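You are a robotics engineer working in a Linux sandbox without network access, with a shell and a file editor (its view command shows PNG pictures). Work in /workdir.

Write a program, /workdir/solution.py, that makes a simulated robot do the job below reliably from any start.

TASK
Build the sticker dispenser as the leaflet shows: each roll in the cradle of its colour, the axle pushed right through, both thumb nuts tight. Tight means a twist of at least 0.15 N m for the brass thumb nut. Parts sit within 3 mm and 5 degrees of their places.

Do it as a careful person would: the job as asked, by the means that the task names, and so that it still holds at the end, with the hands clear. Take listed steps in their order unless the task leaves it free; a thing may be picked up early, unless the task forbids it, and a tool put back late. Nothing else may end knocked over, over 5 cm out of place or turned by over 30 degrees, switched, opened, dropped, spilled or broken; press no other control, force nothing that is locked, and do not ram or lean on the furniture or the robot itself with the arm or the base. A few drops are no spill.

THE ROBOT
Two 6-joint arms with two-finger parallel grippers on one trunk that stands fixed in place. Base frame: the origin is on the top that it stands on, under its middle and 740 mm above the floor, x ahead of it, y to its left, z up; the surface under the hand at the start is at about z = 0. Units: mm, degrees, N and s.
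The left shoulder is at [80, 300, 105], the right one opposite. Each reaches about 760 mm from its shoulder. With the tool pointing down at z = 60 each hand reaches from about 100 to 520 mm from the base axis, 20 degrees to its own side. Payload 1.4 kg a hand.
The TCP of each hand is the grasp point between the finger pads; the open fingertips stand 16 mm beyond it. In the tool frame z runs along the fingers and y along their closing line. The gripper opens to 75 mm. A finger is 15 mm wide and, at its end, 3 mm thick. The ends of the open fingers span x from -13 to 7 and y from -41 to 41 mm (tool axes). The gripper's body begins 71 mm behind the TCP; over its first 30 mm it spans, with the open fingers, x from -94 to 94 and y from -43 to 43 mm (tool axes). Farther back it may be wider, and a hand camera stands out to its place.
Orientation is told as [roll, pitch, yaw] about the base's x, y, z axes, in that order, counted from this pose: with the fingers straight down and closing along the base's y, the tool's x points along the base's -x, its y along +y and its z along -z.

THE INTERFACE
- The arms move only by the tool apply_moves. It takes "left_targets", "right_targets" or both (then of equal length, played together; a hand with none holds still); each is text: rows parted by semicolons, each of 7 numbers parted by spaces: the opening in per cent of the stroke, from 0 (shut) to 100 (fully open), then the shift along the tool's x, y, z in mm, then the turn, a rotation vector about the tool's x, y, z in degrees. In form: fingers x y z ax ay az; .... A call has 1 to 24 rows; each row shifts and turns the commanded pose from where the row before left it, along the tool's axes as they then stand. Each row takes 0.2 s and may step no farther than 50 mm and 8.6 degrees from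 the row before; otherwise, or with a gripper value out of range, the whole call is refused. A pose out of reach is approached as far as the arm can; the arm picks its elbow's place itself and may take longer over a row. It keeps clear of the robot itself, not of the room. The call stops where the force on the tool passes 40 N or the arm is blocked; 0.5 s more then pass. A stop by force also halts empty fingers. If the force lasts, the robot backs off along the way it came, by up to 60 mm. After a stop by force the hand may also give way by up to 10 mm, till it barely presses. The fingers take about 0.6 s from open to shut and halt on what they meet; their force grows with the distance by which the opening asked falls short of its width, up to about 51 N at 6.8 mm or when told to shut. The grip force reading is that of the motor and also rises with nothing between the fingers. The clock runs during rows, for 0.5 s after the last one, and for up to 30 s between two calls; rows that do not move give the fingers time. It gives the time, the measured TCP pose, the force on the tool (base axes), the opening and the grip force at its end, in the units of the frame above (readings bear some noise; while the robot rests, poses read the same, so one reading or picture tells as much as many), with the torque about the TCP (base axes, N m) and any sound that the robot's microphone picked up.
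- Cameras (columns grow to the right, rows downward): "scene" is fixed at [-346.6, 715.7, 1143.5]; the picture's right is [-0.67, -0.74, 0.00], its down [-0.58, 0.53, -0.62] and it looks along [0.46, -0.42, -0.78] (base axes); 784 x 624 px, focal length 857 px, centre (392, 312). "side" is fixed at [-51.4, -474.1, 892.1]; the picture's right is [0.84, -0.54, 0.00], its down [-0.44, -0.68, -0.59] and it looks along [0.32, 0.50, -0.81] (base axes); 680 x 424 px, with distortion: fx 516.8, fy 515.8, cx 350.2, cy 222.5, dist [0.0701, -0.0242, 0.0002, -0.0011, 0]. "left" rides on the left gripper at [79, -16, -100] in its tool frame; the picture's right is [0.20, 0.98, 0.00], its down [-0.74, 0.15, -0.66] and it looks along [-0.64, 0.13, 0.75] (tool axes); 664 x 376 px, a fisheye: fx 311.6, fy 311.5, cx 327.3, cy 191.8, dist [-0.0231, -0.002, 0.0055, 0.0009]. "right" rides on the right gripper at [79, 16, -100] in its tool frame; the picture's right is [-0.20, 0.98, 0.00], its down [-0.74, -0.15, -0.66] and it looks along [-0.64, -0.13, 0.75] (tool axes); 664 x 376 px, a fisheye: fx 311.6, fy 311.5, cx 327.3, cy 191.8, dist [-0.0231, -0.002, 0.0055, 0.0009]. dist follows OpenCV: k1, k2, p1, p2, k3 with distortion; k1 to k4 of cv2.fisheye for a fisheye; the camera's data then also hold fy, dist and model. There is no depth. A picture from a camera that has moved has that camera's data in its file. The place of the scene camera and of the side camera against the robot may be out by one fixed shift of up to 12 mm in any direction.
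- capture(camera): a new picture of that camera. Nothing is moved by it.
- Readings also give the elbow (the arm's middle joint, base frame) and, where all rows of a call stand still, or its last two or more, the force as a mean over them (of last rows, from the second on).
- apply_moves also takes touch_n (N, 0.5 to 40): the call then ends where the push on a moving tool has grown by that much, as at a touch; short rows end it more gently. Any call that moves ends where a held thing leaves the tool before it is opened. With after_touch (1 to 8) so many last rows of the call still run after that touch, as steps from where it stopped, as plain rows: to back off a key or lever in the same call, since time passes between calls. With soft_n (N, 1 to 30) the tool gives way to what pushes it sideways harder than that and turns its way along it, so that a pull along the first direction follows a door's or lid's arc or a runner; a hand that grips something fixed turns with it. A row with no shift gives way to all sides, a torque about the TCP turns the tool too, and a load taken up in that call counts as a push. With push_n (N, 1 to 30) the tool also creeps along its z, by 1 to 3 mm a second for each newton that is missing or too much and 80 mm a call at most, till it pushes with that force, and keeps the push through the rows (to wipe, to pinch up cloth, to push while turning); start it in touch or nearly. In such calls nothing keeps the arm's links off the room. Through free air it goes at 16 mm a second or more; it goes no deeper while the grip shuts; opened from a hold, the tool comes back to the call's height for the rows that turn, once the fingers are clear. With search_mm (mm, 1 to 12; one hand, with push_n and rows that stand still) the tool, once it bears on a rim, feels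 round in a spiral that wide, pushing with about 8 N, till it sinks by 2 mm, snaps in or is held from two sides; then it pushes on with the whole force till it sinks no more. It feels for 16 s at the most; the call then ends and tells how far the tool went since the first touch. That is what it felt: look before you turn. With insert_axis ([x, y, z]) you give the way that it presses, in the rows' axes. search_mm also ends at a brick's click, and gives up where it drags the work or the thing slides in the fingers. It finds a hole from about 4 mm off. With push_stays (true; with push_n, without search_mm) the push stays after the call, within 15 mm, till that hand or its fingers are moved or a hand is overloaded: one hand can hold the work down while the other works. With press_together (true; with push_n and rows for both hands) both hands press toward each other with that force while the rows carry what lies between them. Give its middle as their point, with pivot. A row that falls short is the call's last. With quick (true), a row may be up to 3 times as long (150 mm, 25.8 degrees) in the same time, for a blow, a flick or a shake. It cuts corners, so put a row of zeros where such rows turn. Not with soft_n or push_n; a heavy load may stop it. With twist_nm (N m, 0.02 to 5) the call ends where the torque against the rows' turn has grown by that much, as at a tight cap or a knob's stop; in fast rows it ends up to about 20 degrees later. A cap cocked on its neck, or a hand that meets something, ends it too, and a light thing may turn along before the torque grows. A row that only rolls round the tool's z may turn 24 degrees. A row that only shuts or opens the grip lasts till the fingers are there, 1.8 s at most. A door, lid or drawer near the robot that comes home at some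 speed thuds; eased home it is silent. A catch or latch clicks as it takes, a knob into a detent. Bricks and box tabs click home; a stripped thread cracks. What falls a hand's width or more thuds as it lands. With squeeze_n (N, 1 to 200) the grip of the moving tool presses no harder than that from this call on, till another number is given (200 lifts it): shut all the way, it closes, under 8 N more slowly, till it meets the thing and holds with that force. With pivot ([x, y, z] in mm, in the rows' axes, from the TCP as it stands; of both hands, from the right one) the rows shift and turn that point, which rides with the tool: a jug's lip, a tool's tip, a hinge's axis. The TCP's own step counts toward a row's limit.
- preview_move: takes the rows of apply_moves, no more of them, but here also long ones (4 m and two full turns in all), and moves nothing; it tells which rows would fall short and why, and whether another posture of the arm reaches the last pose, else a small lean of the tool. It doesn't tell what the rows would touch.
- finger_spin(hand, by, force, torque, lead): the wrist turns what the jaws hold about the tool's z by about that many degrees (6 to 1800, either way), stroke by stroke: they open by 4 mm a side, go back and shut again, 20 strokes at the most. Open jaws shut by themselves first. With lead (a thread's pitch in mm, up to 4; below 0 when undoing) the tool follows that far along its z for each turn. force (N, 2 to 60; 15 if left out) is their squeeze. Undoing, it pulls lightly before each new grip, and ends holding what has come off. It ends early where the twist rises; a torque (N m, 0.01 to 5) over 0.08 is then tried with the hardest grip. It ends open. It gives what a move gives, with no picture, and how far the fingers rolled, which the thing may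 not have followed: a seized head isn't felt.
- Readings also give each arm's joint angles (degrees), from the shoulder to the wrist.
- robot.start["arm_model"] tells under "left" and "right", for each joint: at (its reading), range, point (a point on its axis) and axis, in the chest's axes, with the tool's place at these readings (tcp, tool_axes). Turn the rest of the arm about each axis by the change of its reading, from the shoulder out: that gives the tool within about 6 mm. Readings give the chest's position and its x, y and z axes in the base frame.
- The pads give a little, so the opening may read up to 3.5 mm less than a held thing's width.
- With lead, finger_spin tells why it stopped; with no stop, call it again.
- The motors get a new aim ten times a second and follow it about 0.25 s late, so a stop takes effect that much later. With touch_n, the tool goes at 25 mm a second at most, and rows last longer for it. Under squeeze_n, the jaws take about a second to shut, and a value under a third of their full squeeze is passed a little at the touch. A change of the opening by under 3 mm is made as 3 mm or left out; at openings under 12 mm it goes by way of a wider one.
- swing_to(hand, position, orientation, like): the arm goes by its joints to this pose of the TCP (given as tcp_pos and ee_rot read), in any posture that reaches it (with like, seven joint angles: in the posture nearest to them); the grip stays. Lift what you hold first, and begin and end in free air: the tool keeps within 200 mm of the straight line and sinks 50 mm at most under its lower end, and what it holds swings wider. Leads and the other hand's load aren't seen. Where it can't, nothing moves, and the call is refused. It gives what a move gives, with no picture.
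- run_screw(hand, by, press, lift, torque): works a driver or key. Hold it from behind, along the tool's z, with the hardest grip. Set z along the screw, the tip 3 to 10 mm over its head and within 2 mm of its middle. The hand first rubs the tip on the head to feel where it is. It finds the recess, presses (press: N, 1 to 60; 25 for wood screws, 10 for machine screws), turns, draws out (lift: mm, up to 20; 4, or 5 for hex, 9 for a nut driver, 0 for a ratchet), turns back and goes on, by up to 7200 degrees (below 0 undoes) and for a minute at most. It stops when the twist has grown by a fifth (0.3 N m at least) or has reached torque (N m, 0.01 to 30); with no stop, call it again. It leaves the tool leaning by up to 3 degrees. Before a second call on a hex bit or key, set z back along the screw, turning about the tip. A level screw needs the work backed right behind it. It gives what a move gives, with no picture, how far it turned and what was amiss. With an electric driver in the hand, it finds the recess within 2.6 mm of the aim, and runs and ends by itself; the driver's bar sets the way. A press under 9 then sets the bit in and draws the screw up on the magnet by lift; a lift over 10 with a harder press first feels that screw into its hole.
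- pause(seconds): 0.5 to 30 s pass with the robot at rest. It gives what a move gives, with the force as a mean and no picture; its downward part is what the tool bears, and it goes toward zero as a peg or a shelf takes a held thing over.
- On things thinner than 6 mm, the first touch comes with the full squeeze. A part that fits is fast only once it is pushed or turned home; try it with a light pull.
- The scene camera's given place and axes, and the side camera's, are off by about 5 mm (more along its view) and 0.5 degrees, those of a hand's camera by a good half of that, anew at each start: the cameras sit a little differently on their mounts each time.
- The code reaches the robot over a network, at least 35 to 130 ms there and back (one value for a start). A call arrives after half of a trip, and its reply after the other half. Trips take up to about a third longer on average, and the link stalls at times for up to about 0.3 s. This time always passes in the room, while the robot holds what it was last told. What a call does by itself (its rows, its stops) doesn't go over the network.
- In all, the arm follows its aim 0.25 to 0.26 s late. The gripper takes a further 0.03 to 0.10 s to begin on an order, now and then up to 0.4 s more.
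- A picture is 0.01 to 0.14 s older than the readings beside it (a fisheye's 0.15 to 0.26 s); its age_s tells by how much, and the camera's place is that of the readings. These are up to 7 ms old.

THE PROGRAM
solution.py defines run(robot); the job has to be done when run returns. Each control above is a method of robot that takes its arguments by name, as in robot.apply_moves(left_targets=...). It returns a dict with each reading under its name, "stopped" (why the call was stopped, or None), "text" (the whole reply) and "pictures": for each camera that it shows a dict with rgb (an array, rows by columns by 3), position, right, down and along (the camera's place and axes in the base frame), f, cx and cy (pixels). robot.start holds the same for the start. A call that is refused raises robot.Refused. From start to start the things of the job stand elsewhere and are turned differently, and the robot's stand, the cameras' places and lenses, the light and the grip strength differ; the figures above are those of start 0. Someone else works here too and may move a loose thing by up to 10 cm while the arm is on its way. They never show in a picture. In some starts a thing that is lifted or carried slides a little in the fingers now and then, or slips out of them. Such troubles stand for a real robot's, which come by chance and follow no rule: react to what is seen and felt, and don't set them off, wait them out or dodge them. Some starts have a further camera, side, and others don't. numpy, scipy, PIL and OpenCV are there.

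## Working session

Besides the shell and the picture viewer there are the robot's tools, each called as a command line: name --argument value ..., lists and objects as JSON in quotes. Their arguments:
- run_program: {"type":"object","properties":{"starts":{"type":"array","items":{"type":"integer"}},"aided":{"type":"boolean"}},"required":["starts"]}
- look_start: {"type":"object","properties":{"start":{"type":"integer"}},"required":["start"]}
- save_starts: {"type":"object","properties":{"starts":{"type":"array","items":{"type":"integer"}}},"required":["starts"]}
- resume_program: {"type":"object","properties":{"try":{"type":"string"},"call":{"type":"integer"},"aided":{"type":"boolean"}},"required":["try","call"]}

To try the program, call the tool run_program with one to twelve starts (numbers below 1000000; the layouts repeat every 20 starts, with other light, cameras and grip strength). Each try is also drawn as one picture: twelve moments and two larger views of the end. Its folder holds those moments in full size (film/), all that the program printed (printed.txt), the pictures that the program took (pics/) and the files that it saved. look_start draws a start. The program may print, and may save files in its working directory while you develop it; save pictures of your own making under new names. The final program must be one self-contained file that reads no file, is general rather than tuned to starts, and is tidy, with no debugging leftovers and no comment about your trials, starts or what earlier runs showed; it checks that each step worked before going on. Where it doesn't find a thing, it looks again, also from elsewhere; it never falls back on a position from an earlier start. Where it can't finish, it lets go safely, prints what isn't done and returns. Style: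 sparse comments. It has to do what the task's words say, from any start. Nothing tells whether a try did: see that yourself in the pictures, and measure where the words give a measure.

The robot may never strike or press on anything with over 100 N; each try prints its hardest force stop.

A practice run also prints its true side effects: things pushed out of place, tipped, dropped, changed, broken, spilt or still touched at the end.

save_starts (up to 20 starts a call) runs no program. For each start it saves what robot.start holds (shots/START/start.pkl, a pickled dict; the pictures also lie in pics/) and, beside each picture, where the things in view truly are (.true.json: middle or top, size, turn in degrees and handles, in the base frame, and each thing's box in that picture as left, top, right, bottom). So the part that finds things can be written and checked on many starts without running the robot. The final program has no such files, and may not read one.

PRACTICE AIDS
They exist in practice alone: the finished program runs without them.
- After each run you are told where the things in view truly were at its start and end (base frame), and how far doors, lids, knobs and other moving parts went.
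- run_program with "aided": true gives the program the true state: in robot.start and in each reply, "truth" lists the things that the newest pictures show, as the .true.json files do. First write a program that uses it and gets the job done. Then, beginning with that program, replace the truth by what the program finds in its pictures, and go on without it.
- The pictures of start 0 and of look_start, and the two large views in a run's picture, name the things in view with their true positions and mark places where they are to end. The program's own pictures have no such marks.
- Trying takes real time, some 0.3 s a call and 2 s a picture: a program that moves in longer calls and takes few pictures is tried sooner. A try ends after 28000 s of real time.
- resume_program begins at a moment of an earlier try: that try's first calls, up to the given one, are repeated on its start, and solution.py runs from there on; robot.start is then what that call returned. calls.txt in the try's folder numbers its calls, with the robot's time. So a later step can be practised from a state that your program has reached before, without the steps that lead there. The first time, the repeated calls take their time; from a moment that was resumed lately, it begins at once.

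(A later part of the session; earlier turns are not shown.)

```bash
cd /workdir && ls && ls src dev runs | tail -80 && cat mk.sh && wc -l src/*.py solution.py
```

```text
dev
mk.sh
pics
runs
shots
solution.py
src
start0
v
026_start75
026_start80
027_start65
028_start65
029_start100
029_start66
029_start68
029_start72
029_start76
029_start77
029_start78
029_start79
029_start83
029_start84
029_start85
029_start95
030_start104
030_start105
030_start108
030_start112
030_start113
030_start81
030_start82
030_start87
030_start89
030_start90
030_start91
030_start94
031_start108
032_start101
032_start102
032_start103
032_start106
032_start107
032_start109
032_start110
032_start111
032_start114
032_start115
032_start116
032_start117
033_start118
033_start119
033_start120
033_start123
033_start124
033_start125
033_start128
033_start132
033_start133
033_start134
033_start136
033_start137
034_start121
034_start122
034_start126
034_start127
034_start129
034_start130
034_start131
034_start135
034_start148
034_start154
034_start160
034_start163

src:
a_geom.py
b_vision.py
c_kin.py
d_models.py
e_belief.py
f_arm.py
g_parts.py
h_find.py
i_scene.py
j_plan.py
k_hands.py
l_job.py
z_dev.py
#!/bin/bash
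# mk.sh final | mk.sh [SKIP tuple]
cd /workdir
if [ "$1" = final ]; then cat src/[a-y]_*.py > solution.py; else cat src/[a-z]_*.py > solution.py
  [ -n "$1" ] && sed -i "s/^SKIP = ()/SKIP = $1/" solution.py; fi
python -m pyflakes solution.py 2>/dev/null | head; python -c "import ast;ast.parse(open('solution.py').read())"; wc -l solution.py; date
    93 src/a_geom.py
   308 src/b_vision.py
    69 src/c_kin.py
   123 src/d_models.py
    88 src/e_belief.py
   177 src/f_arm.py
   148 src/g_parts.py
   106 src/h_find.py
   371 src/i_scene.py
    95 src/j_plan.py
   244 src/k_hands.py
   376 src/l_job.py
   160 src/z_dev.py
  2358 solution.py
  4716 total
```

```bash
cd /workdir && export OMP_NUM_THREADS=1 && ./mk.sh && awk 'length>130' solution.py | head && timeout 500 python dev/dry.py 0 6 2>&1 | tail -30
```

```text
2358 solution.py
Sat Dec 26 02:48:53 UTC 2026
    v.rec = dict(n=v.n, side=arm.side, rgb=v.raw, lens=v.lens, T=v.T, tool=v.tool, width=arm.width, q=arm.q, items=_items(job, v), fits=[], t=_t(), mount=arm.mount,
    print(f'[{_t():.0f}] pic {v.n} {arm.side} kit {f.share:.2f}/{f.count:.0f}', gap(v.T0, v.tool), '' if v.located else 'NOT LOCATED')
    print(f'  held {p.name} {f.share:.2f}/{f.count:.0f} v{len(views)}', 'sure' if arm.sure else 'UNSURE', 'at', gap(p.nearest_twin(p.goal, T), T).round(1), 'hold', arm.hold[:3, 3].round(1), 'chg', gap(h0, arm.hold)[[0, 2, 4]].round(1))
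    print(f'  refit {p.name} {"ok" if ok else "FAILED"} {rating(p, views, f, True):.2f} n{f.count:.0f}', *((p.T[:3, 3].round(1), 'off %.1f mm %.1f deg' % p.off(p.T, p.goal)) if ok else ()))
    print(f'  detect {p.name} {m:.2f}', [v.n for v in views], *((T[:3, 3].round(1), 'y', T[:3, 1], 'z', T[:3, 2]) if T is not None else ()), f'{time.process_time() - t:.0f}s')
    heard = [l for l in reply.get('text', '').split('\n') if l and not l.startswith(('left_', 'right_', 'chest', 'time_s', 'left joints allow', 'right joints allow', 'stops so far', 'head pan'))]
    if hasattr(self, 'command'): CALLS.append(dict(side=self.side, t=reply['time_s'], cmd=joints(self.side, self.command), q=self.q, gap=gap(self.command, self.reading), droop=self.droop.copy(), heading=self.heading.copy(), part=self.part and self.part.name, F=reply[self.side + '_contact_force'], ja=reply[self.side + '_joint angles'], by=sys._getframe(3).f_code.co_name))
wrap(Scene, 'travel', lambda j, r, arm, q, *a, **k: print(f'  [{arm.reply["time_s"]:.0f}] travel', arm.side, q.round(0), 'err', gap(j.belief.frames(arm.side, q)[-1], arm.T).round(1)))
    print('PLAN', part.name, m.arm.side, f'cost {m.cost:.1f}', 'final' if m.final else f'via {m.end[:3, 3]}', 'w', m.grip.width, 'z', (m.start @ m.grip.T)[:3, 2], (m.end @ m.grip.T)[:3, 2], f'{time.process_time() - t:.1f}s')
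    r = _strain(arm, poses, idle); print('STRAIN', arm.side, f'z {poses[0][2, 3] - 14:.1f} idle {idle:.2f} most {r:.2f} turned {norm(gap(poses[0], arm.T)[3:]):.0f}'); return r
0 pur:r3.0 yel:l1.7 gre:r1.7 blu:r1.2 red:r1.2 ora:l1.5 axl:r5.1w19.6 W pee:l1.1 W thu:l1.0 Tl25 thu:r15.3>[ -55. -255.] thu:r0.1 Tl25 Pr0 Pl0 Pl0 Pl15 Pl15 axl:l0.3w19.6 previews 28 sim 446 cpu 9
6 pur:r1.7 yel:r1.2 gre:r1.9 blu:r3.1 red:r1.6 ora:r1.2 axl:r1.1w19.6 W pee:l1.1 W thu:r2.0 Tl25 thu:r0.1 Tr25 Pr0 Pr0 Pl0 Pl15 Pr15 axl:r1.2w19.6 previews 14 sim 416 cpu 7
```

```bash
cd /workdir && cat src/i_scene.py src/j_plan.py
```

```text
# ---------------------------------------------------------------- the scene: what stands where, and getting about in it

PARKED = {'left': np.array([20.0, -20, 95, 80, 0, 0]), 'right': np.array([-20.0, -20, 95, 80, 0, 0])}
STAND = Shape().solid(box((24, 96), (200, 400), (-3, 3))).solid(box((24, 96), (-400, -200), (-3, 3)))
STAND = STAND.solid(lathe((0, 0, 0), Z, [(0, 60), (45, 60)], 16)).solid(lathe((0, 0, 0), Z, [(45, 38), (90, 38)], 12)).done()
BOARD_COLOUR = np.array([1.08, 1.02, 0.90])
LEANS = np.array([attitude(r, p, 0) @ turn(Z * y)
                  for r in range(-45, 46, 15) for p in range(-45, 46, 15) for y in range(0, 360, 30)])
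AIMS = [(unit(np.array([-0.42, side, 0.9])), far, cost + 1.5 * abs(side))
        for side in (0, 0.6, -0.6) for far, cost in ((1, 0), (1.25, 0.6), (1.55, 1.5))]
FAR, CRUISE = 30.0, 78.0
DETOURS = [(0, 0), (110, 0), (135, 0), (160, 0), (200, 0), (160, 50), (240, 0),
           (220, 70), (160, -50), (220, -80), (280, 100), (160, -130)]


def back(T, by):
    return T @ pose((0, 0, -by))


def up(T, by):
    return shifted(T, Z * by)


def limbs(frames):
    shoulder, elbow, wrist, hand = frames[1:5, :3, 3]
    return [(frames[0, :3, 3] * (1, 1, 0), frames[0, :3, 3], 38), (shoulder, elbow, 36), (elbow, wrist, 38), (wrist, hand, 36)]


class Obstacles:
    def __init__(self, solids, rods=(), balls=None):
        self.planes, corners, self.rods, self.balls = [], [], rods, balls
        for shape, T in solids:
            for (planes, _, _), faces in zip(shape.solids, shape.faces):
                self.planes.append(planes @ inv(T))
                corners.append(act(T, faces.reshape(-1, 3)))
        self.low, self.high = np.array([c.min(0) for c in corners]), np.array([c.max(0) for c in corners])

    def clearance(self, points, berth=0.0):
        reach = FAR + np.max(berth)
        room, low, high = np.full(len(points), reach), self.low - reach, self.high + reach
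        for k in np.flatnonzero(((low < points.max(0)) & (high > points.min(0))).all(1)):
            near = np.flatnonzero(((points > low[k]) & (points < high[k])).all(1))
            room[near] = np.minimum(room[near], (points[near] @ self.planes[k][:, :3].T + self.planes[k][:, 3]).max(1))
        for a, b, radius in self.rods:
            room = np.minimum(room, off_segment(points, a, b) - radius)
        return min(FAR, (room - berth).min())


class Scene:
    def __init__(self, robot):
        self.robot, self.belief = robot, Belief()
        self.arms = [Arm(robot, side, self.belief) for side in ('left', 'right')]
        self.parts, self.board = [], np.eye(4)

    def other(self, arm):
        return self.arms[arm is self.arms[0]]

    def obstacles(self, arm=None, without=None, reserved=()):
        """All that stands about; if an arm is named, also its partner, as it stands and at the reserved readings."""
        base = self.belief.base()
        solids = [(BASE, np.eye(4)), (BOARD, self.board), (ROOM, self.board), (STAND, base)]
        solids += [(p.shape, p.T) for p in self.parts if p.T is not None and p is not without]
        rods = [(act(base, (0, 0, 85)), act(base, (-100, 0, 900)), 30)]
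        if arm is None:
            return Obstacles(solids, rods)
        partner = self.other(arm)
        for q in (partner.q, *reserved):
            frames = self.belief.frames(partner.side, q)
            solids += partner.solids(frames[-1], partner.width) + [(CAMERA_BODY, frames[-1])]
            solids += [(partner.part.shape, frames[-1] @ partner.hold)] if partner.part else []
            rods += limbs(frames)
        return Obstacles(solids, rods, np.vstack([body(partner.side, q) for q in (partner.q, *reserved)]))

    def plausible(self, part, T):
        """A sighting is false if it is sunk in the board, or where twice there was no way to take the part."""
        doubts = sum(norm(act(T, part.mark) - place) < 25 for place in part.doubted)
        return doubts < 2 and Obstacles([(SLAB, self.board)]).clearance(act(T, part.skin)) > -4

    def has_room(self, part, T):
        """Whether the part could lie at T. The surroundings are modelled on the large side, so it may reach into them."""
        skin, core = act(T, part.skin), act(T, part.skin / 3)
        others = [(p.shape, p.T) for p in self.parts if p.T is not None]
        kit = Obstacles([(BASE, np.eye(4)), (BOARD, self.board), *others])
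        room = min(kit.clearance(skin), Obstacles(others).clearance(core))
        return room > -2.5 and self.obstacles().clearance(skin) > -20 and self.plausible(part, T)

    def clearance(self, arm, q, obstacles, width, load=False):
        frames = self.belief.frames(arm.side, q)
        points, berth = arm.skin(width, load)
        points = act(frames[-1], points)
        links = np.vstack([np.linspace(a, b, 6) for a, b, _ in limbs(frames)[2:]])
        room = min(0.65 * (own_room(arm.side, q) + 14), obstacles.clearance(points, berth), obstacles.clearance(links, 38))
        if obstacles.balls is not None:
            own = body(arm.side, q)[:, None]
            room = min(room, (norm(own[..., :3] - obstacles.balls[:, :3]) - own[..., 3] - obstacles.balls[:, 3]).min() - 22)
        return room

    # ------------------------------------------------------------ travel

    def _raised(self, arm, q, level, pull):
        T = chain(arm.side, q)[-1]
        inward = unit((FOOT[arm.side] - T[:3, 3]) * (1, 1, 0))
        T = shifted(T, Z * max(0, level - T[2, 3]) + inward * pull)
        return np.clip(joints(arm.side, T), LOWEST + 2, HIGHEST - 2)

    @staticmethod
    def _rows(arm, a, b):
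        tools = [chain(arm.side, q)[-1] for q in np.linspace(a, b, 5)]
        steps = np.array([gap(A, B) for A, B in zip(tools, tools[1:])])
        return 4 * max(norm(steps[:, :3]).max() / 38, norm(steps[:, 3:]).max() / 7.6)

    def _slack(self, arm, probes, obstacles, want):
        """By how much a way keeps clearer than it must; near its ends it may come as close as they do."""
        width = arm.width if arm.part else max(arm.width, arm.opening)
        rooms = np.array([self.clearance(arm, q, obstacles, width, True) for q in probes])
        tools = np.array([self.belief.frames(arm.side, q)[-1] for q in probes])
        lows = placed(tools, arm.skin(width, True)[0][::3])[..., 2].min(1)
        needs, floor = want, CRUISE
        for end in (0, -1):
            way = tools[:, :3, 3] - tools[end, :3, 3]
            needs = np.minimum(needs, rooms[end] + 0.15 * norm(way) - 2)
            floor = np.minimum(floor, lows[end] + 0.7 * norm(way[:, :2]) - 25)
        return min((rooms - needs).min(), (lows - floor).min() / 10)

    def way(self, arm, q, want=14.0):
        """The lowest way to the joint readings that keeps clear of everything, or None."""
        obstacles, ways = self.obstacles(arm), []
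        for level, pull in DETOURS:
            stops = [arm.q, self._raised(arm, arm.q, level, pull), self._raised(arm, q, level, pull), q]
            legs = [(a, b, self._rows(arm, a, b)) for a, b in zip(stops, stops[1:]) if abs(a - b).max() > 0.05]
            if not legs:
                return [q]
            probes = np.vstack([np.linspace(a, b, int(rows * 2.5) + 2) for a, b, rows in legs])
            slack = self._slack(arm, probes, obstacles, want)
            way = [a + (b - a) * share for a, b, rows in legs for share in eased(rows)]
            if slack > 4 - want and (self.parked(self.other(arm)) or 'other arm' not in arm.preview(way)):
                ways.append((slack, way))
                if slack > 0:
                    break
        return max(ways, key=lambda way: way[0])[1] if ways else None

    def travel(self, arm, q):
        arm.sync()
        way = self.way(arm, q)
        if way is None:
            raise Trouble(f'there is no free way for the {arm.side} arm')
        arm.follow(way, rest=2)

    @staticmethod
    def parked(arm):
        return abs(arm.q - PARKED[arm.side]).max() < 5

    def park(self, arm):
        if not self.parked(arm):
            self.travel(arm, PARKED[arm.side])

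    # ------------------------------------------------------------ looking

    def blockers(self, arm=None, T=None, width=None):
        """What hides things, with the arm's hand at T."""
        found = [(BASE, np.eye(4), -0.2), (BOARD, self.board, -0.2), (ROOM, self.board, 0.0)]
        found += [(p.shape, p.T, 0.7) for p in self.parts if p.T is not None]
        for hand in self.arms:
            own = hand is arm
            at = T if own else hand.T
            found += [(shape, S, 1.2 if own else 3.0) for shape, S in hand.solids(at, width if own and width else hand.width)]
            found += [] if own else [(CAMERA_BODY, at, 5.0)]
            found += [(hand.part.shape, at @ hand.hold, 1.0)] if hand.part else []
        return found

    def place_view(self, view, arm, T):
        view.T, view.tool, view.blockers = T @ arm.mount, T, self.blockers(arm, T)

    def snap(self, arm):
        view = View(self.robot.capture(camera=arm.side)['pictures'][arm.side])
        self.place_view(view, arm, arm.T)
        view.balance = arm.balance
        return view

    def look(self, arm):
        view = self.snap(arm)
        self.localise(view, arm)
        return view

    def localise(self, view, arm, guess=None):
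        """Corrects the hand's pose by the edges of base and board in its picture.

        Where a free fit explains the picture clearly better than the belief allows, the belief is loosened.
        """
        kit, doubt = BASE.beside(BOARD, self.board), self.belief.doubt(arm.side, arm.q)[1]
        shift, tilt = np.sqrt([np.linalg.eigvalsh(part)[-1] for part in (doubt[:3, :3], doubt[3:, 3:])])
        starts = [np.eye(4) if guess is None else guess]
        fit = align([view], kit, np.eye(4), doubt, view.tool, (5, 4, 3, 2, 2), starts[0])
        span = np.clip(2.5 * (tilt + shift / 4), 3.5 * (fit.share < 0.6), 8)
        if span > 1.6:
            poses = around(starts[0], view.T, (0, 0, 8, span, span, max(1.5, 2 * tilt)), (1, 1, 8, 0.5, 0.5, 1.5))
            starts.append(poses[search([view], kit, poses, 2, 200).argmax()])
        loose = doubt + np.diag([5, 5, 5, 2, 2, 2]) ** 2
        free = max((align([view], kit, np.eye(4), loose, view.tool, (6, 6, 5, 5, 4, 3, 2, 2), start) for start in starts),
                   key=lambda f: f.share)
        if guess is None and self.follow_base(view, free):
            self.place_view(view, arm, arm.T)
            return self.localise(view, arm, free.T)
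        for loosened in range(5):
            if free.share < max(0.5, fit.share * (1.04 + 8 / (fit.count + 1))):
                break
            if loosened:
                self.belief.loosen(arm.side, 0.004 * 4 ** loosened)
            fit = align([view], kit, np.eye(4), self.belief.doubt(arm.side, arm.q)[1], view.tool, (4, 3, 2, 2), free.T)
        view.located = fit.share > 0.45 and fit.count > 30
        if view.located:
            self.belief.learn(arm.side, arm.q, inv(fit.T) @ view.tool, fit.spread)
            self.place_view(view, arm, inv(fit.T) @ view.tool)
            arm.balance = self.white_balance(view)
        return fit

    def base_slip(self, view, joint):
        """The board's step, seen from the base, where base and board fit the view clearly better apart; else None.

        The parts on the base have some play, so a short step must also show in the edges of the bare base.
        """
        base = [(BASE, np.eye(4))]
        load = [(part.shape, part.T) for part in self.parts if part.T is not None and on_base(part.T[:3, 3])]
        bare, laden, board = (view.sketch(things) for things in (base, base + load, [(BOARD, self.board)]))
        fits, gains, loose, flat = [], [], (8, 8, 5, 2, 2, 4), [0, 1, 5]
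        for sketch in (laden, board):
            if view.extent(sketch) < 220:
                return None
            fit = align([view], sketch, joint.T, loose, np.eye(4), (4, 3, 2, 2))
            if fit.share < 0.5:
                poses = around(joint.T, joint.T, (16, 16, 0, 0, 0, 7), (2, 2, 1, 1, 1, 1))
                start = poses[search([view], sketch, poses, 2, 200).argmax()]
                fit = max(fit, align([view], sketch, start, loose, np.eye(4), (4, 3, 2, 2)), key=lambda f: f.share)
            fits.append(fit)
            gains.append(fit.share - align([view], sketch, joint.T, (0.01,) * 6, None, (2,)).share)
        weights, step = np.linalg.inv(fits[0].spread + fits[1].spread)[flat], np.zeros(6)
        step[flat] = np.linalg.solve(weights[:, flat], weights @ gap(np.eye(4), inv(fits[0].T) @ fits[1].T))
        length = norm(step * (1, 1, 0, 0, 0, 2))
        if min(fit.share for fit in fits) < 0.5 or max(gains) < 0.15 or length < 1.2:
            return None
        for sketch in (laden, bare) if length < 7 else (laden,):
            slid, *kept = (align([view], sketch.beside(board, S), T, loose, np.eye(4), (3, 2, 2))
                           for S, T in ((nudge(step), fits[0].T), (np.eye(4), fits[0].T), (np.eye(4), joint.T)))
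            if slid.count < max(fit.count for fit in kept) + 12 + 0.04 * slid.shown:
                return None
        return step

    def follow_base(self, view, joint):
        """If the base has slid, keeps the frame with it by shifting all else the other way."""
        step = self.base_slip(view, joint)
        if step is not None:
            self.board = nudge(step) @ self.board
            self.belief.unsettle(step)
            for part in self.parts:
                if part.T is not None and not on_base(part.T[:3, 3]):
                    part.T = part.last = nudge(step) @ part.T
        return step is not None

    @staticmethod
    def white_balance(view):
        points = box(np.arange(-130, 171, 15), np.arange(-430, 431, 15), [BOARD_TOP + 0.5])
        colours = view.colours(view.pixels(points[view.shows(points)]))
        if len(colours) > 30:
            board = np.median(colours / (colours.mean(1, keepdims=True) + 1e-3), axis=0)
            view.balance, view.tints = np.clip(BOARD_COLOUR / board, 0.75, 1.3), {}
        return view.balance

    def calibrate_camera(self, arm, views):
        """Finds how the camera sits on the hand from the outlines of the fingers."""
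        fingers = Shape()
        for finger, way in arm.fingers:
            for faces, look in zip(finger.faces, (DARK, DARK, None)):
                fingers.solid(np.unique(faces.reshape(-1, 3), axis=0) + (0, way * arm.width / 2, 0), look, 1.2)
        fingers.rows = [row for row in fingers.rows if (fingers.corners[list(row[:2]), 2] != KNUCKLE).any()]
        views = [copy.copy(view) for view in views]
        for view in views:
            view.T, view.blockers = arm.mount, [(PALM, pose((4, 0, 5)), 0.0)]
        poses = around(np.eye(4), np.eye(4), (12, 12, 12, 0, 0, 0), (2, 1, 2, 1, 1, 1))
        start = poses[search(views, fingers.done(), poses, 2.5, 150).argmax()]
        fit = align(views, fingers, np.eye(4), (3, 3, 3, 0.25, 0.25, 0.25), arm.mount, (6, 4, 3, 2, 2), start)
        if fit.share > 0.55:
            arm.mount = inv(fit.T) @ arm.mount
        return fit

    def viewpoints(self, arm, points, distance, seen, skip=None, along=None, reserved=()):
        """Yields joint readings from which the arm's camera shows the points, the best first, with the line of sight.

        The line is unlike those already seen along, and as near as may be to the axis `along`.
        """
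        points = np.asarray(points, float).reshape(-1, 3)
        turns = np.vstack([LEANS] * len(AIMS))
        sights = np.vstack([LEANS @ aim for aim, _, _ in AIMS])
        ranges, costs = (np.repeat([aim[k] for aim in AIMS], len(LEANS)) for k in (1, 2))
        stand = poses_of(points.mean(0) - sights * distance * ranges[:, None] - turns @ arm.mount[:3, 3], turns)
        qs, spares = self.belief.readings(arm.side, stand)
        costs = costs + 2 * (1 + sights[:, 2]) + 2 * (1 + turns[:, 2, 2]) + abs(qs - arm.q).max(1) / 100
        for direction in seen:
            costs += 3 * np.clip(1 - norm(sights - direction) / 0.6, 0, 1)
        if along is not None:
            costs += 7 * np.maximum(0.7 - abs(sights @ along), 0)
        usable = np.flatnonzero((spares > 3) & (stand[:, 2, 3] > CRUISE + 20))
        obstacles, probe, rated = self.obstacles(arm, reserved=reserved), View(arm.lens), []
        for k in [*usable[np.argsort(costs[usable])[:900]], None]:
            while rated and (k is None or rated[0][0] <= costs[k]):
                best = heapq.heappop(rated)[1]
                yield qs[best], sights[best]
            if k is not None and self.clearance(arm, qs[k], obstacles, arm.opening, True) > 20:
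                probe.T, probe.blockers = stand[k] @ arm.mount, self.blockers(arm, stand[k], arm.opening)
                heapq.heappush(rated, (costs[k] + 8 * (1 - probe.shows(points, skip).mean()), k))

    def face(self, arm, points, distance, seen=None, **wishes):
        arm.opening, seen, barred = arm.STROKE, [] if seen is None else seen, []
        arm.sync()
        for q, sight in self.viewpoints(arm, points, distance, seen, **wishes):
            if any(abs(q - other).max() < 20 for other in barred):
                continue
            way = self.way(arm, q)
            if way is not None:
                seen.append(sight)
                return arm.follow(way, rest=2)
            barred.append(q)
            if len(barred) > 7:
                break
        raise Trouble(f'the {arm.side} arm has no place to look from')

    def inspect(self, arm, points, distance, seen=None, **wishes):
        self.face(arm, points, distance, seen, **wishes)
        return self.look(arm)

    # ------------------------------------------------------------ finding the kit

    @staticmethod
    def spot_cradles(view):
        """The kit's pose as the view shows it, by the row of coloured cradles, or None."""
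        xs, ys, step, best = np.arange(-240, 241, 2.0), np.arange(-420, 421, 2.0), 2, (0, None)
        for yaw in range(-24, 25, 4):
            R = turn(Z * yaw)
            pixels = view.pixels(np.stack(np.meshgrid(xs, ys, [34.0], indexing='ij'), -1)[:, :, 0] @ R.T)
            total = 0
            for colour, y in CRADLES.items():
                tint = view.colours(pixels, view.tint(colour)) * view.inside(pixels)
                tint = cv2.blur(cv2.dilate(tint, np.ones((3, 3))), (11, 9))
                total += np.minimum(*(np.roll(tint, (-x // step, -round(y / step)), (0, 1)) for x in (18, -18)))
            i, j = np.unravel_index(total.argmax(), total.shape)
            best = max(best, (total[i, j], pose(R @ (xs[i], ys[j], 0), R)), key=lambda b: b[0])
        return best[1] if best[0] > 2.6 else None

    def orient(self, arm, first):
        """Calibrates the arm's camera and finds the kit with it."""
        seen = []
        views = [View(self.robot.start['pictures'][arm.side])] if arm.width > 74 else []
        for y in (0, 0, 110, -110, 0):
            spots = box((-30, 30), (y - 100, y, y + 100), [WEDGE_TOP + 5])
            self.face(arm, spots, 300 if first else 250, seen)
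            view = self.snap(arm)
            views.append(view)
            if self.calibrate_camera(arm, views).share <= 0.55:
                continue
            self.place_view(view, arm, arm.T)
            kit = self.spot_cradles(view)
            if kit is not None and first:
                self.belief.kit = self.belief.kit @ kit
                self.place_view(view, arm, arm.T)
                kit = np.eye(4)
            if kit is not None:
                self.localise(view, arm, kit)
                if view.located:
                    return view
        raise Trouble(f'the {arm.side} camera does not find the base')


# ---------------------------------------------------------------- choosing hand and grip

def stretch(q):
    """The cost of a nearly straight elbow, at which the arm sags and misses most."""
    return (np.maximum(0, 60 - q[..., 2]) / 12) ** 2


class Reach:
    """How well an arm can take or leave a part at one place, for each of the part's grips."""

    def __init__(self, scene, arm, part, T, taking, obstacles,
                 passing=lambda tools: [up(tools, 25)], extra=lambda arm, tools: 0, grips=None):
        self.scene, self.arm, self.grips, self.taking, self.obstacles = scene, arm, grips or part.grips, taking, obstacles
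        self.places = T @ part.twins
        tools = self.places[:, None] @ np.array([grip.T for grip in self.grips])
        self.qs, spares = scene.belief.readings(arm.side, np.array([tools, back(tools, 42), *passing(tools)]))
        spares = spares.min(0)
        lean = np.degrees(np.arccos(np.clip(-tools[..., 2, 2], -1, 1)))
        self.costs = (lean / 30) ** 2 + (np.maximum(0, 11 - spares) / 7) ** 2 + 0.2 * (self.qs[0, ..., 5] / 118) ** 2
        self.costs += stretch(self.qs[0]) * (0.4 if taking else 1) + extra(arm, tools)
        self.costs += sum(1.5 * np.exp(-(abs(self.qs[0] - q).max(-1) / 14) ** 2) for q in arm.shunned)
        self.costs[(spares < 1.5) | (lean > 80)] = np.inf
        self.known = {}

    def best(self, g):
        """The cost of grip g, with the part's pose that goes with it."""
        if g not in self.known:
            grip, best, least = self.grips[g], (np.inf, None), -1.5 * self.taking
            opening = grip.wide if self.taking else grip.loose
            for k in np.argsort(self.costs[:, g])[:16]:
                if self.costs[k, g] >= best[0]:
                    break
                room = self.scene.clearance(self.arm, self.qs[0, k, g], self.obstacles, grip.width) if grip.width > 50 else FAR
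                for q in [self.qs[0, k, g], self.qs[:2, k, g].mean(0), *self.qs[1:, k, g]]:
                    if room > least:
                        room = min(room, self.scene.clearance(self.arm, q, self.obstacles, opening))
                cost = self.costs[k, g] + (max(0, 5 - room) / 3) ** 2 + 4 * (room < 0)
                cost += max(0, 8 - own_room(self.arm.side, self.qs[0, k, g])) / 6
                if room > least and cost < best[0] and self.arm.allowed(self.qs[0, k, g]):
                    best = cost, self.places[k]
            self.known[g] = best
        return self.known[g]


class Move:
    def __init__(self, cost=np.inf, arm=None, grip=None, start=None, end=None):
        self.cost, self.arm, self.grip, self.start, self.end, self.final = cost, arm, grip, start, end, True


def least_costs(take, leave):
    return take.costs.min(0) + leave.costs.min(0) + [grip.cost for grip in take.grips]


def link(take, leave, below=np.inf):
    """The cheapest move by one grip from one place to the other."""
    best, least = Move(), least_costs(take, leave)
    for g in np.argsort(least):
        if least[g] >= min(best.cost, below):
            break
        if take.best(g)[0] < np.inf:
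            cost = take.best(g)[0] + leave.best(g)[0] + take.grips[g].cost
            if cost < best.cost:
                best = Move(cost, take.arm, take.grips[g], take.best(g)[1], leave.best(g)[1])
    return best


def plan(scene, part, goal, stations, detour=3.0, **ending):
    """The first move toward the goal, directly or by way of a station where the part is gripped anew."""
    obstacles = scene.obstacles(without=part)
    takes = [Reach(scene, arm, part, part.T, True, obstacles) for arm in scene.arms]
    ends = [Reach(scene, arm, part, goal, False, obstacles, **ending) for arm in scene.arms]
    move = min((link(take, end) for take, end in zip(takes, ends)), key=lambda m: m.cost)
    cost, relays = move.cost, []
    for station in stations if cost > detour + 0.5 else ():
        leaves = [Reach(scene, arm, part, station, False, obstacles) for arm in scene.arms]
        for (take, leave), (again, end) in itertools.product(zip(takes, leaves), zip(leaves, ends)):
            again = copy.copy(again)
            again.taking, again.known = True, {}
            relays.append((least_costs(take, leave).min() + least_costs(again, end).min() + detour, take, leave, again, end))
    for least, take, leave, again, end in sorted(relays, key=lambda r: r[0])[:40]:
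        if least < cost - 0.2:
            first = link(take, leave, cost - detour)
            both = first.cost + detour + (link(again, end, cost - detour - first.cost).cost if first.arm else 0)
            if both < cost:
                move, cost, first.final = first, both, False
    if move.arm is None and relays:
        move = min((link(take, leave) for _, take, leave, _, _ in relays[::2]), key=lambda m: m.cost)
        move.final = False
    if move.arm is None:
        part.doubted.append(act(part.T, part.mark))
        part.T = None
        raise Trouble(f'no hand can bring the {part.name} to its place')
    return move
```

```bash
cd /workdir && cat src/k_hands.py
```

```text
# ---------------------------------------------------------------- finding, taking and setting down

class Workshop(Scene):
    def nearer(self, place):
        """The arms, the one whose foot is nearer to the place first."""
        return sorted(self.arms, key=lambda arm: norm(act(self.belief.base(), FOOT[arm.side]) - place))

    def glance(self, points, distance, seen=None, **wishes):
        """A view of the points by whichever arm can give one, or None."""
        for arm in self.nearer(np.mean(points, axis=0)):
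            try:
                self.park(self.other(arm))
                return self.inspect(arm, points, distance, seen, **wishes)
            except Trouble:
                continue
        return None

    def record(self, part, T, views=()):
        T = part.at_rest(T)
        part.T, part.last, part.near = T, T, T[:3, 3]
        for view in views:
            view.blockers = [b for b in view.blockers if b[0] is not part.shape] + [(part.shape, T, 0.7)]
            view.open = {}

    def refit(self, part, views, T=None):
        """Corrects the pose of a resting part; False if the views do not show it there."""
        T = part.T if T is None else T
        frame = pose(T[:3, 3])
        sigma = (3, 3, 1, 1.5, 1.5, 4) if len(views) == 1 else (3, 3, 3, 4, 4, 4)
        poses = around(T, frame, (6, 6, 0, 0, 0, 9), (1.5, 1.5, 1, 1, 1, 3))
        merit = search(views, part.shape, poses, 1.2, 100) - 0.004 * norm(poses[:, :3, 3] - T[:3, 3])
        fits = [align(views, part.shape, T, sigma, frame, (4, 3, 2, 2), start) for start in (T, poses[merit.argmax()])]
        merit, fit = max(((rating(part, views, fit, True), fit) for fit in fits), key=lambda found: found[0])
        if merit > LIKELY:
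            self.record(part, part.nearest_twin(fit.T, T), views)
        return merit > LIKELY

    def gauge(self, part, views):
        """Measures how far a part in the row leans or has slid; False if the views do not show it in its seat."""
        frame, give = pose(act(part.goal, part.pivot)), np.array(part.give)
        starts = [frame @ nudge(k * give * (give == give.max())) @ inv(frame) @ part.goal for k in part.slips]
        fit = max((align(views, part.shape, part.goal, give, frame, (4, 3, 2, 2), start) for start in starts),
                  key=lambda f: f.lead)
        if fit.lead > 2:
            self.record(part, fit.T, views)
        return fit.lead > 2

    def study(self, part, T, needed, expected=False):
        """Looks closely from two sides at what seems to be the part."""
        seen = []
        views = [view for view in (self.glance(act(T, part.skin[::5]), 200, seen) for _ in range(2)) if view]
        if part.in_row(T) and views and self.gauge(part, views):
            return True
        mark = act(T, part.mark)
        as_it_was = [(T[:3, :3], T[2, 3] - floors(mark, 0.01)[0])]
        found = [match(part, views, mark, 9, as_it_was, (-6, 0, 6), expected), match(part, views, mark, 12, part.rests)]
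        if isinstance(part, Bar):
            found.append(trace(part, views, mark))
        elif max(merit for merit, _ in found) < 1.3 * SURE:
            found.append(match(part, views, mark, 12, part.askew, (0, 6, 12, 20)))
        found = [(merit, T) for merit, T in found if merit > needed and self.plausible(part, T)]
        if found:
            T = max(found, key=lambda f: f[0])[1]
            self.record(part, T if part.last is None else part.nearest_twin(T, part.last))
        return bool(found)

    def find(self, part, views=()):
        """Searches ever farther from where the part was last known. The better a sighting, the less a close look must add."""
        part.T, views, refuted = None, list(views), []
        if part.last is not None and self.study(part, part.last, SURE, True):
            return True
        spots = sorted(box(np.linspace(-230, 190, 4), np.linspace(-400, 440, 6), [20]), key=lambda spot: norm(spot - part.near))
        near = part.near * (1, 1, 0) + 20 * Z
        for wanted, spot in [(1, near), (2, near)] + [(n, spot) for n in (1, 2) for spot in spots]:
            patch = spot + box((-75, 0, 75), (-75, 0, 75), [0])
            close = [view for view in views if norm(view.T[:3, 3] - spot) < 430]
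            if sum(view.shows(patch).mean() > 0.75 for view in close) < wanted:
                view = self.glance(patch, 260, [unit(spot - view.T[:3, 3]) for view in close])
                if view is None:
                    continue
                views.append(view)
                close.append(view)
            elif part.colour:
                continue
            merit, T = detect(part, close[-3:], self.has_room, spot)
            if merit > LIKELY and all(norm(T[:3, 3] - place) > 10 or merit > before + 0.04 for place, before in refuted):
                if self.study(part, T, np.clip(2 * SURE - merit, LIKELY + 0.03, SURE)):
                    return True
                refuted.append((T[:3, 3], merit))
        return False

    def fit_held(self, arm, views):
        """Finds how the part sits in the fingers, where it may have slid and tipped, and gives its pose.

        The hand's own camera looks along the axle and can mistake its tilt, so with a second view every tilt is tried.
        """
        part, tool = arm.part, views[0].tool
        T, frame, sigma = tool @ arm.hold, tool @ pose((0, 0, 5)), (1, 0.4, 1.5, 0.5, 2, 0.5)

        def slid(starts, spans, steps=(1, 1, 1, 1, 3, 1), most=3):
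            guesses = []
            for start in starts:
                poses = around(start, frame, spans, steps)
                slides, tilts = poses[:, :3, 3] - T[:3, 3], norm(turn_of(poses[:, :3, :3] @ T[:3, :3].T))
                odds = norm(slides * (0.004, 0.004, 0.002)) + 0.008 * np.maximum(slides[:, 2], 0) + 0.002 * tilts
                merits = search(views, part.shape, poses, 1.0, 120) - odds / len(starts) ** 0.5
                guesses.append((merits.max(), poses[merits.argmax()]))
            guesses.sort(key=lambda guess: -guess[0])
            found = [align(views, part.shape, guess, sigma, frame, (3, 2, 2)) for _, guess in guesses[:most]]
            return [fit for fit in found if arm.touches(inv(tool) @ fit.T)]

        def worth(fit):
            change = norm(gap(T, fit.T) * (1, 1, 1, 0.3, 0.3, 0.3))
            return fit.lead - min(7, 2.5 * change) - 0.15 * change

        fits = [align(views, part.shape, T, sigma, frame, (3, 2, 2)), *slid([T], (5, 0, 12, 0, 12, 0))]
        if len(views) > 1 and isinstance(part, Axle):
            tilted = around(T, frame, (0, 0, 0, 0, 12, 0), (1, 1, 1, 1, 2, 1))[1:]
            fits += slid(tilted, (2, 0, 3, 0, 1, 1), (1, 1, 1, 1, 0.5, 0.5), len(tilted))
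        if max(fit.share for fit in fits) < 0.55:
            fits += slid(around(up(T, -12), frame, (0, 0, 9, 0, 36, 0), (1, 1, 9, 1, 9, 1))[1:], (12, 0, 4, 0, 3, 0))
        fit = max(fits, key=worth)
        arm.sure = worth(fit) > 2
        if arm.sure:
            arm.hold = inv(tool) @ part.nearest_twin(fit.T, T)
        return tool @ arm.hold

    def see_held(self, arm, watched=False):
        return self.fit_held(arm, [self.look(hand) for hand in ([arm, self.other(arm)] if watched else [arm])])

    def watch(self, arm, points, along, poses):
        """Brings the other hand's camera to see points of the held part, clear of the poses that this will pass."""
        reserved = [arm.aim(T @ inv(arm.hold)) for T in poses]
        try:
            self.inspect(self.other(arm), points, 210, skip=arm.part.shape, along=along, reserved=reserved)
            return True
        except Trouble:
            self.park(self.other(arm))
            return False

    def pick(self, part, move, lift=25):
        arm, grip = move.arm, move.grip
        self.park(self.other(arm))
        part.T, arm.opening = move.start, grip.wide
        self.travel(arm, arm.aim(back(part.T @ grip.T, 42)))
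        if not self.refit(part, [self.look(arm)]):
            part.T = None
            raise Trouble(f'the {part.name} is not where it was')
        if not np.less(part.off(part.T, move.start), (4, 6)).all():
            raise Trouble(f'the {part.name} has moved')
        tool = part.T @ grip.T
        if arm.miss(back(tool, 42), 2, (0, 0, 0)) > 1:
            arm.line(back(tool, 30))
            arm.settle(back(tool, 30), (2, 2, 4), tries=1)
        arm.line(tool, rest=1)
        arm.line(tool) if arm.miss(tool, 2.5, (0, 0, 0)) > 1 else None
        slip = gap(np.eye(4), inv(arm.T) @ tool) * (1, 0, 1, 0, 1, 0)
        arm.set_opening(0, squeeze_n=part.squeeze)
        if not grip.width - min(4.5, grip.width / 2) < arm.width < grip.width + 2.5:
            part.T = None
            raise Trouble(f'the fingers did not close on the {part.name}')
        part.grip_width = arm.width
        arm.part, arm.grip, arm.hold = part, grip, nudge(slip) @ inv(grip.T)
        part.T = None
        if lift:
            lifted = up(arm.T, lift)
            arm.line(lifted)
            if lifted[2, 3] - arm.T[2, 3] > 10:
                arm.line(tool)
                self.release(arm)
                raise Trouble(f'the {part.name} does not come away')

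    def release(self, arm):
        part, arm.part = arm.part, None
        self.record(part, arm.T @ arm.hold)
        arm.set_opening(arm.grip.loose)
        arm.line(back(arm.T, 40), 8, rest=1)
        if not self.refit(part, [self.look(arm)]):
            part.T = None

    def pinch(self, part):
        """Closes the fingers on a seated part where it ought to stand, which rights and centres it, and lets go."""
        obstacles = self.obstacles(without=part)
        reaches = [Reach(self, arm, part, part.goal, True, obstacles, lambda tools: [], grips=part.pinches)
                   for arm in self.arms]
        options = [(*reach.best(g), reach.arm, grip) for reach in reaches for g, grip in enumerate(part.pinches)]
        _, T, arm, grip = min(options, key=lambda option: option[0])
        if T is None:
            raise Trouble(f'no hand can set the {part.name} straight')
        tool = T @ grip.T
        arm.shunned.append(arm.aim(tool))
        self.park(self.other(arm))
        arm.opening = grip.wide
        self.travel(arm, arm.aim(back(tool, 42)))
        self.look(arm)
        arm.settle(back(tool, 20), (1.5, 0.8, 3))
        self.look(arm)
        arm.line(tool, rest=1)
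        arm.set_opening(0, squeeze_n=7)
        arm.set_opening(grip.wide)
        arm.line(back(tool, 42))
        self.record(part, part.goal)

    def bring(self, arm, T, within, points, watched=False):
        """Moves the held part in free air until the pictures show its points where they are at T."""
        arm.line(T @ inv(arm.hold))
        for _ in range(4):
            arm.settle(T @ inv(arm.hold), np.multiply(within, 0.85), act(arm.hold, points))
            if (abs(act(self.see_held(arm, watched), points) - act(T, points)) < within).all():
                return

    def leaving(self, arm, T):
        """The cost and the pose for leaving the part at T, as it now sits in the fingers."""
        return Reach(self, arm, arm.part, T, False, self.obstacles(), grips=[arm.grip.at(inv(arm.hold))]).best(0)

    def seat(self, arm, goal, heights, within, points=(0, 0, 0), watched=False, along=None, seated=(1.6, 1.6, 2.5)):
        """Lowers the held part into its seat from the first height, and from the second if it got below that."""
        self.travel(arm, arm.aim(up(goal, heights[0] + 12) @ inv(arm.hold)))
        now, watching, height = self.see_held(arm), False, heights[0]
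        for attempt in range(5):
            if norm(turn_of((arm.hold @ arm.grip.T)[:3, :3])) > 8:
                goal = self.leaving(arm, goal)[1]
                if goal is None:
                    raise Trouble(f'the {arm.part.name} has tipped in the fingers')
                self.travel(arm, arm.aim(up(goal, heights[0] + 12) @ inv(arm.hold)))
                arm.grip, height = arm.grip.at(inv(arm.hold)), heights[0]
            if not watching and (watched or attempt == 2 or not arm.sure):
                watching = self.watch(arm, act(now, arm.part.skin[::4]), along, [goal, up(goal, 70)])
                self.see_held(arm, watching)
            self.bring(arm, up(goal, height), within, points, watching)
            for wiggle in (False, True):
                pressed = up(goal, -3.5) @ inv(arm.hold)
                arm.shake(pressed, 1.3) if wiggle else arm.line(pressed, 4, rest=1)
                now = self.see_held(arm, watching)
                off = act(now, points) - act(goal, points)
                if (abs(off[..., :2]) < seated[:2]).all() and off[..., 2].max() < seated[2]:
                    return
                if off[..., 2].max() > 14:
                    break
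            height = heights[int(off[..., 2].max() < heights[1] - 3)]
            arm.line(up(arm.T, max(3, height - off[..., 2].min())), 4)
        raise Trouble(f'the {arm.part.name} does not sit down')
```

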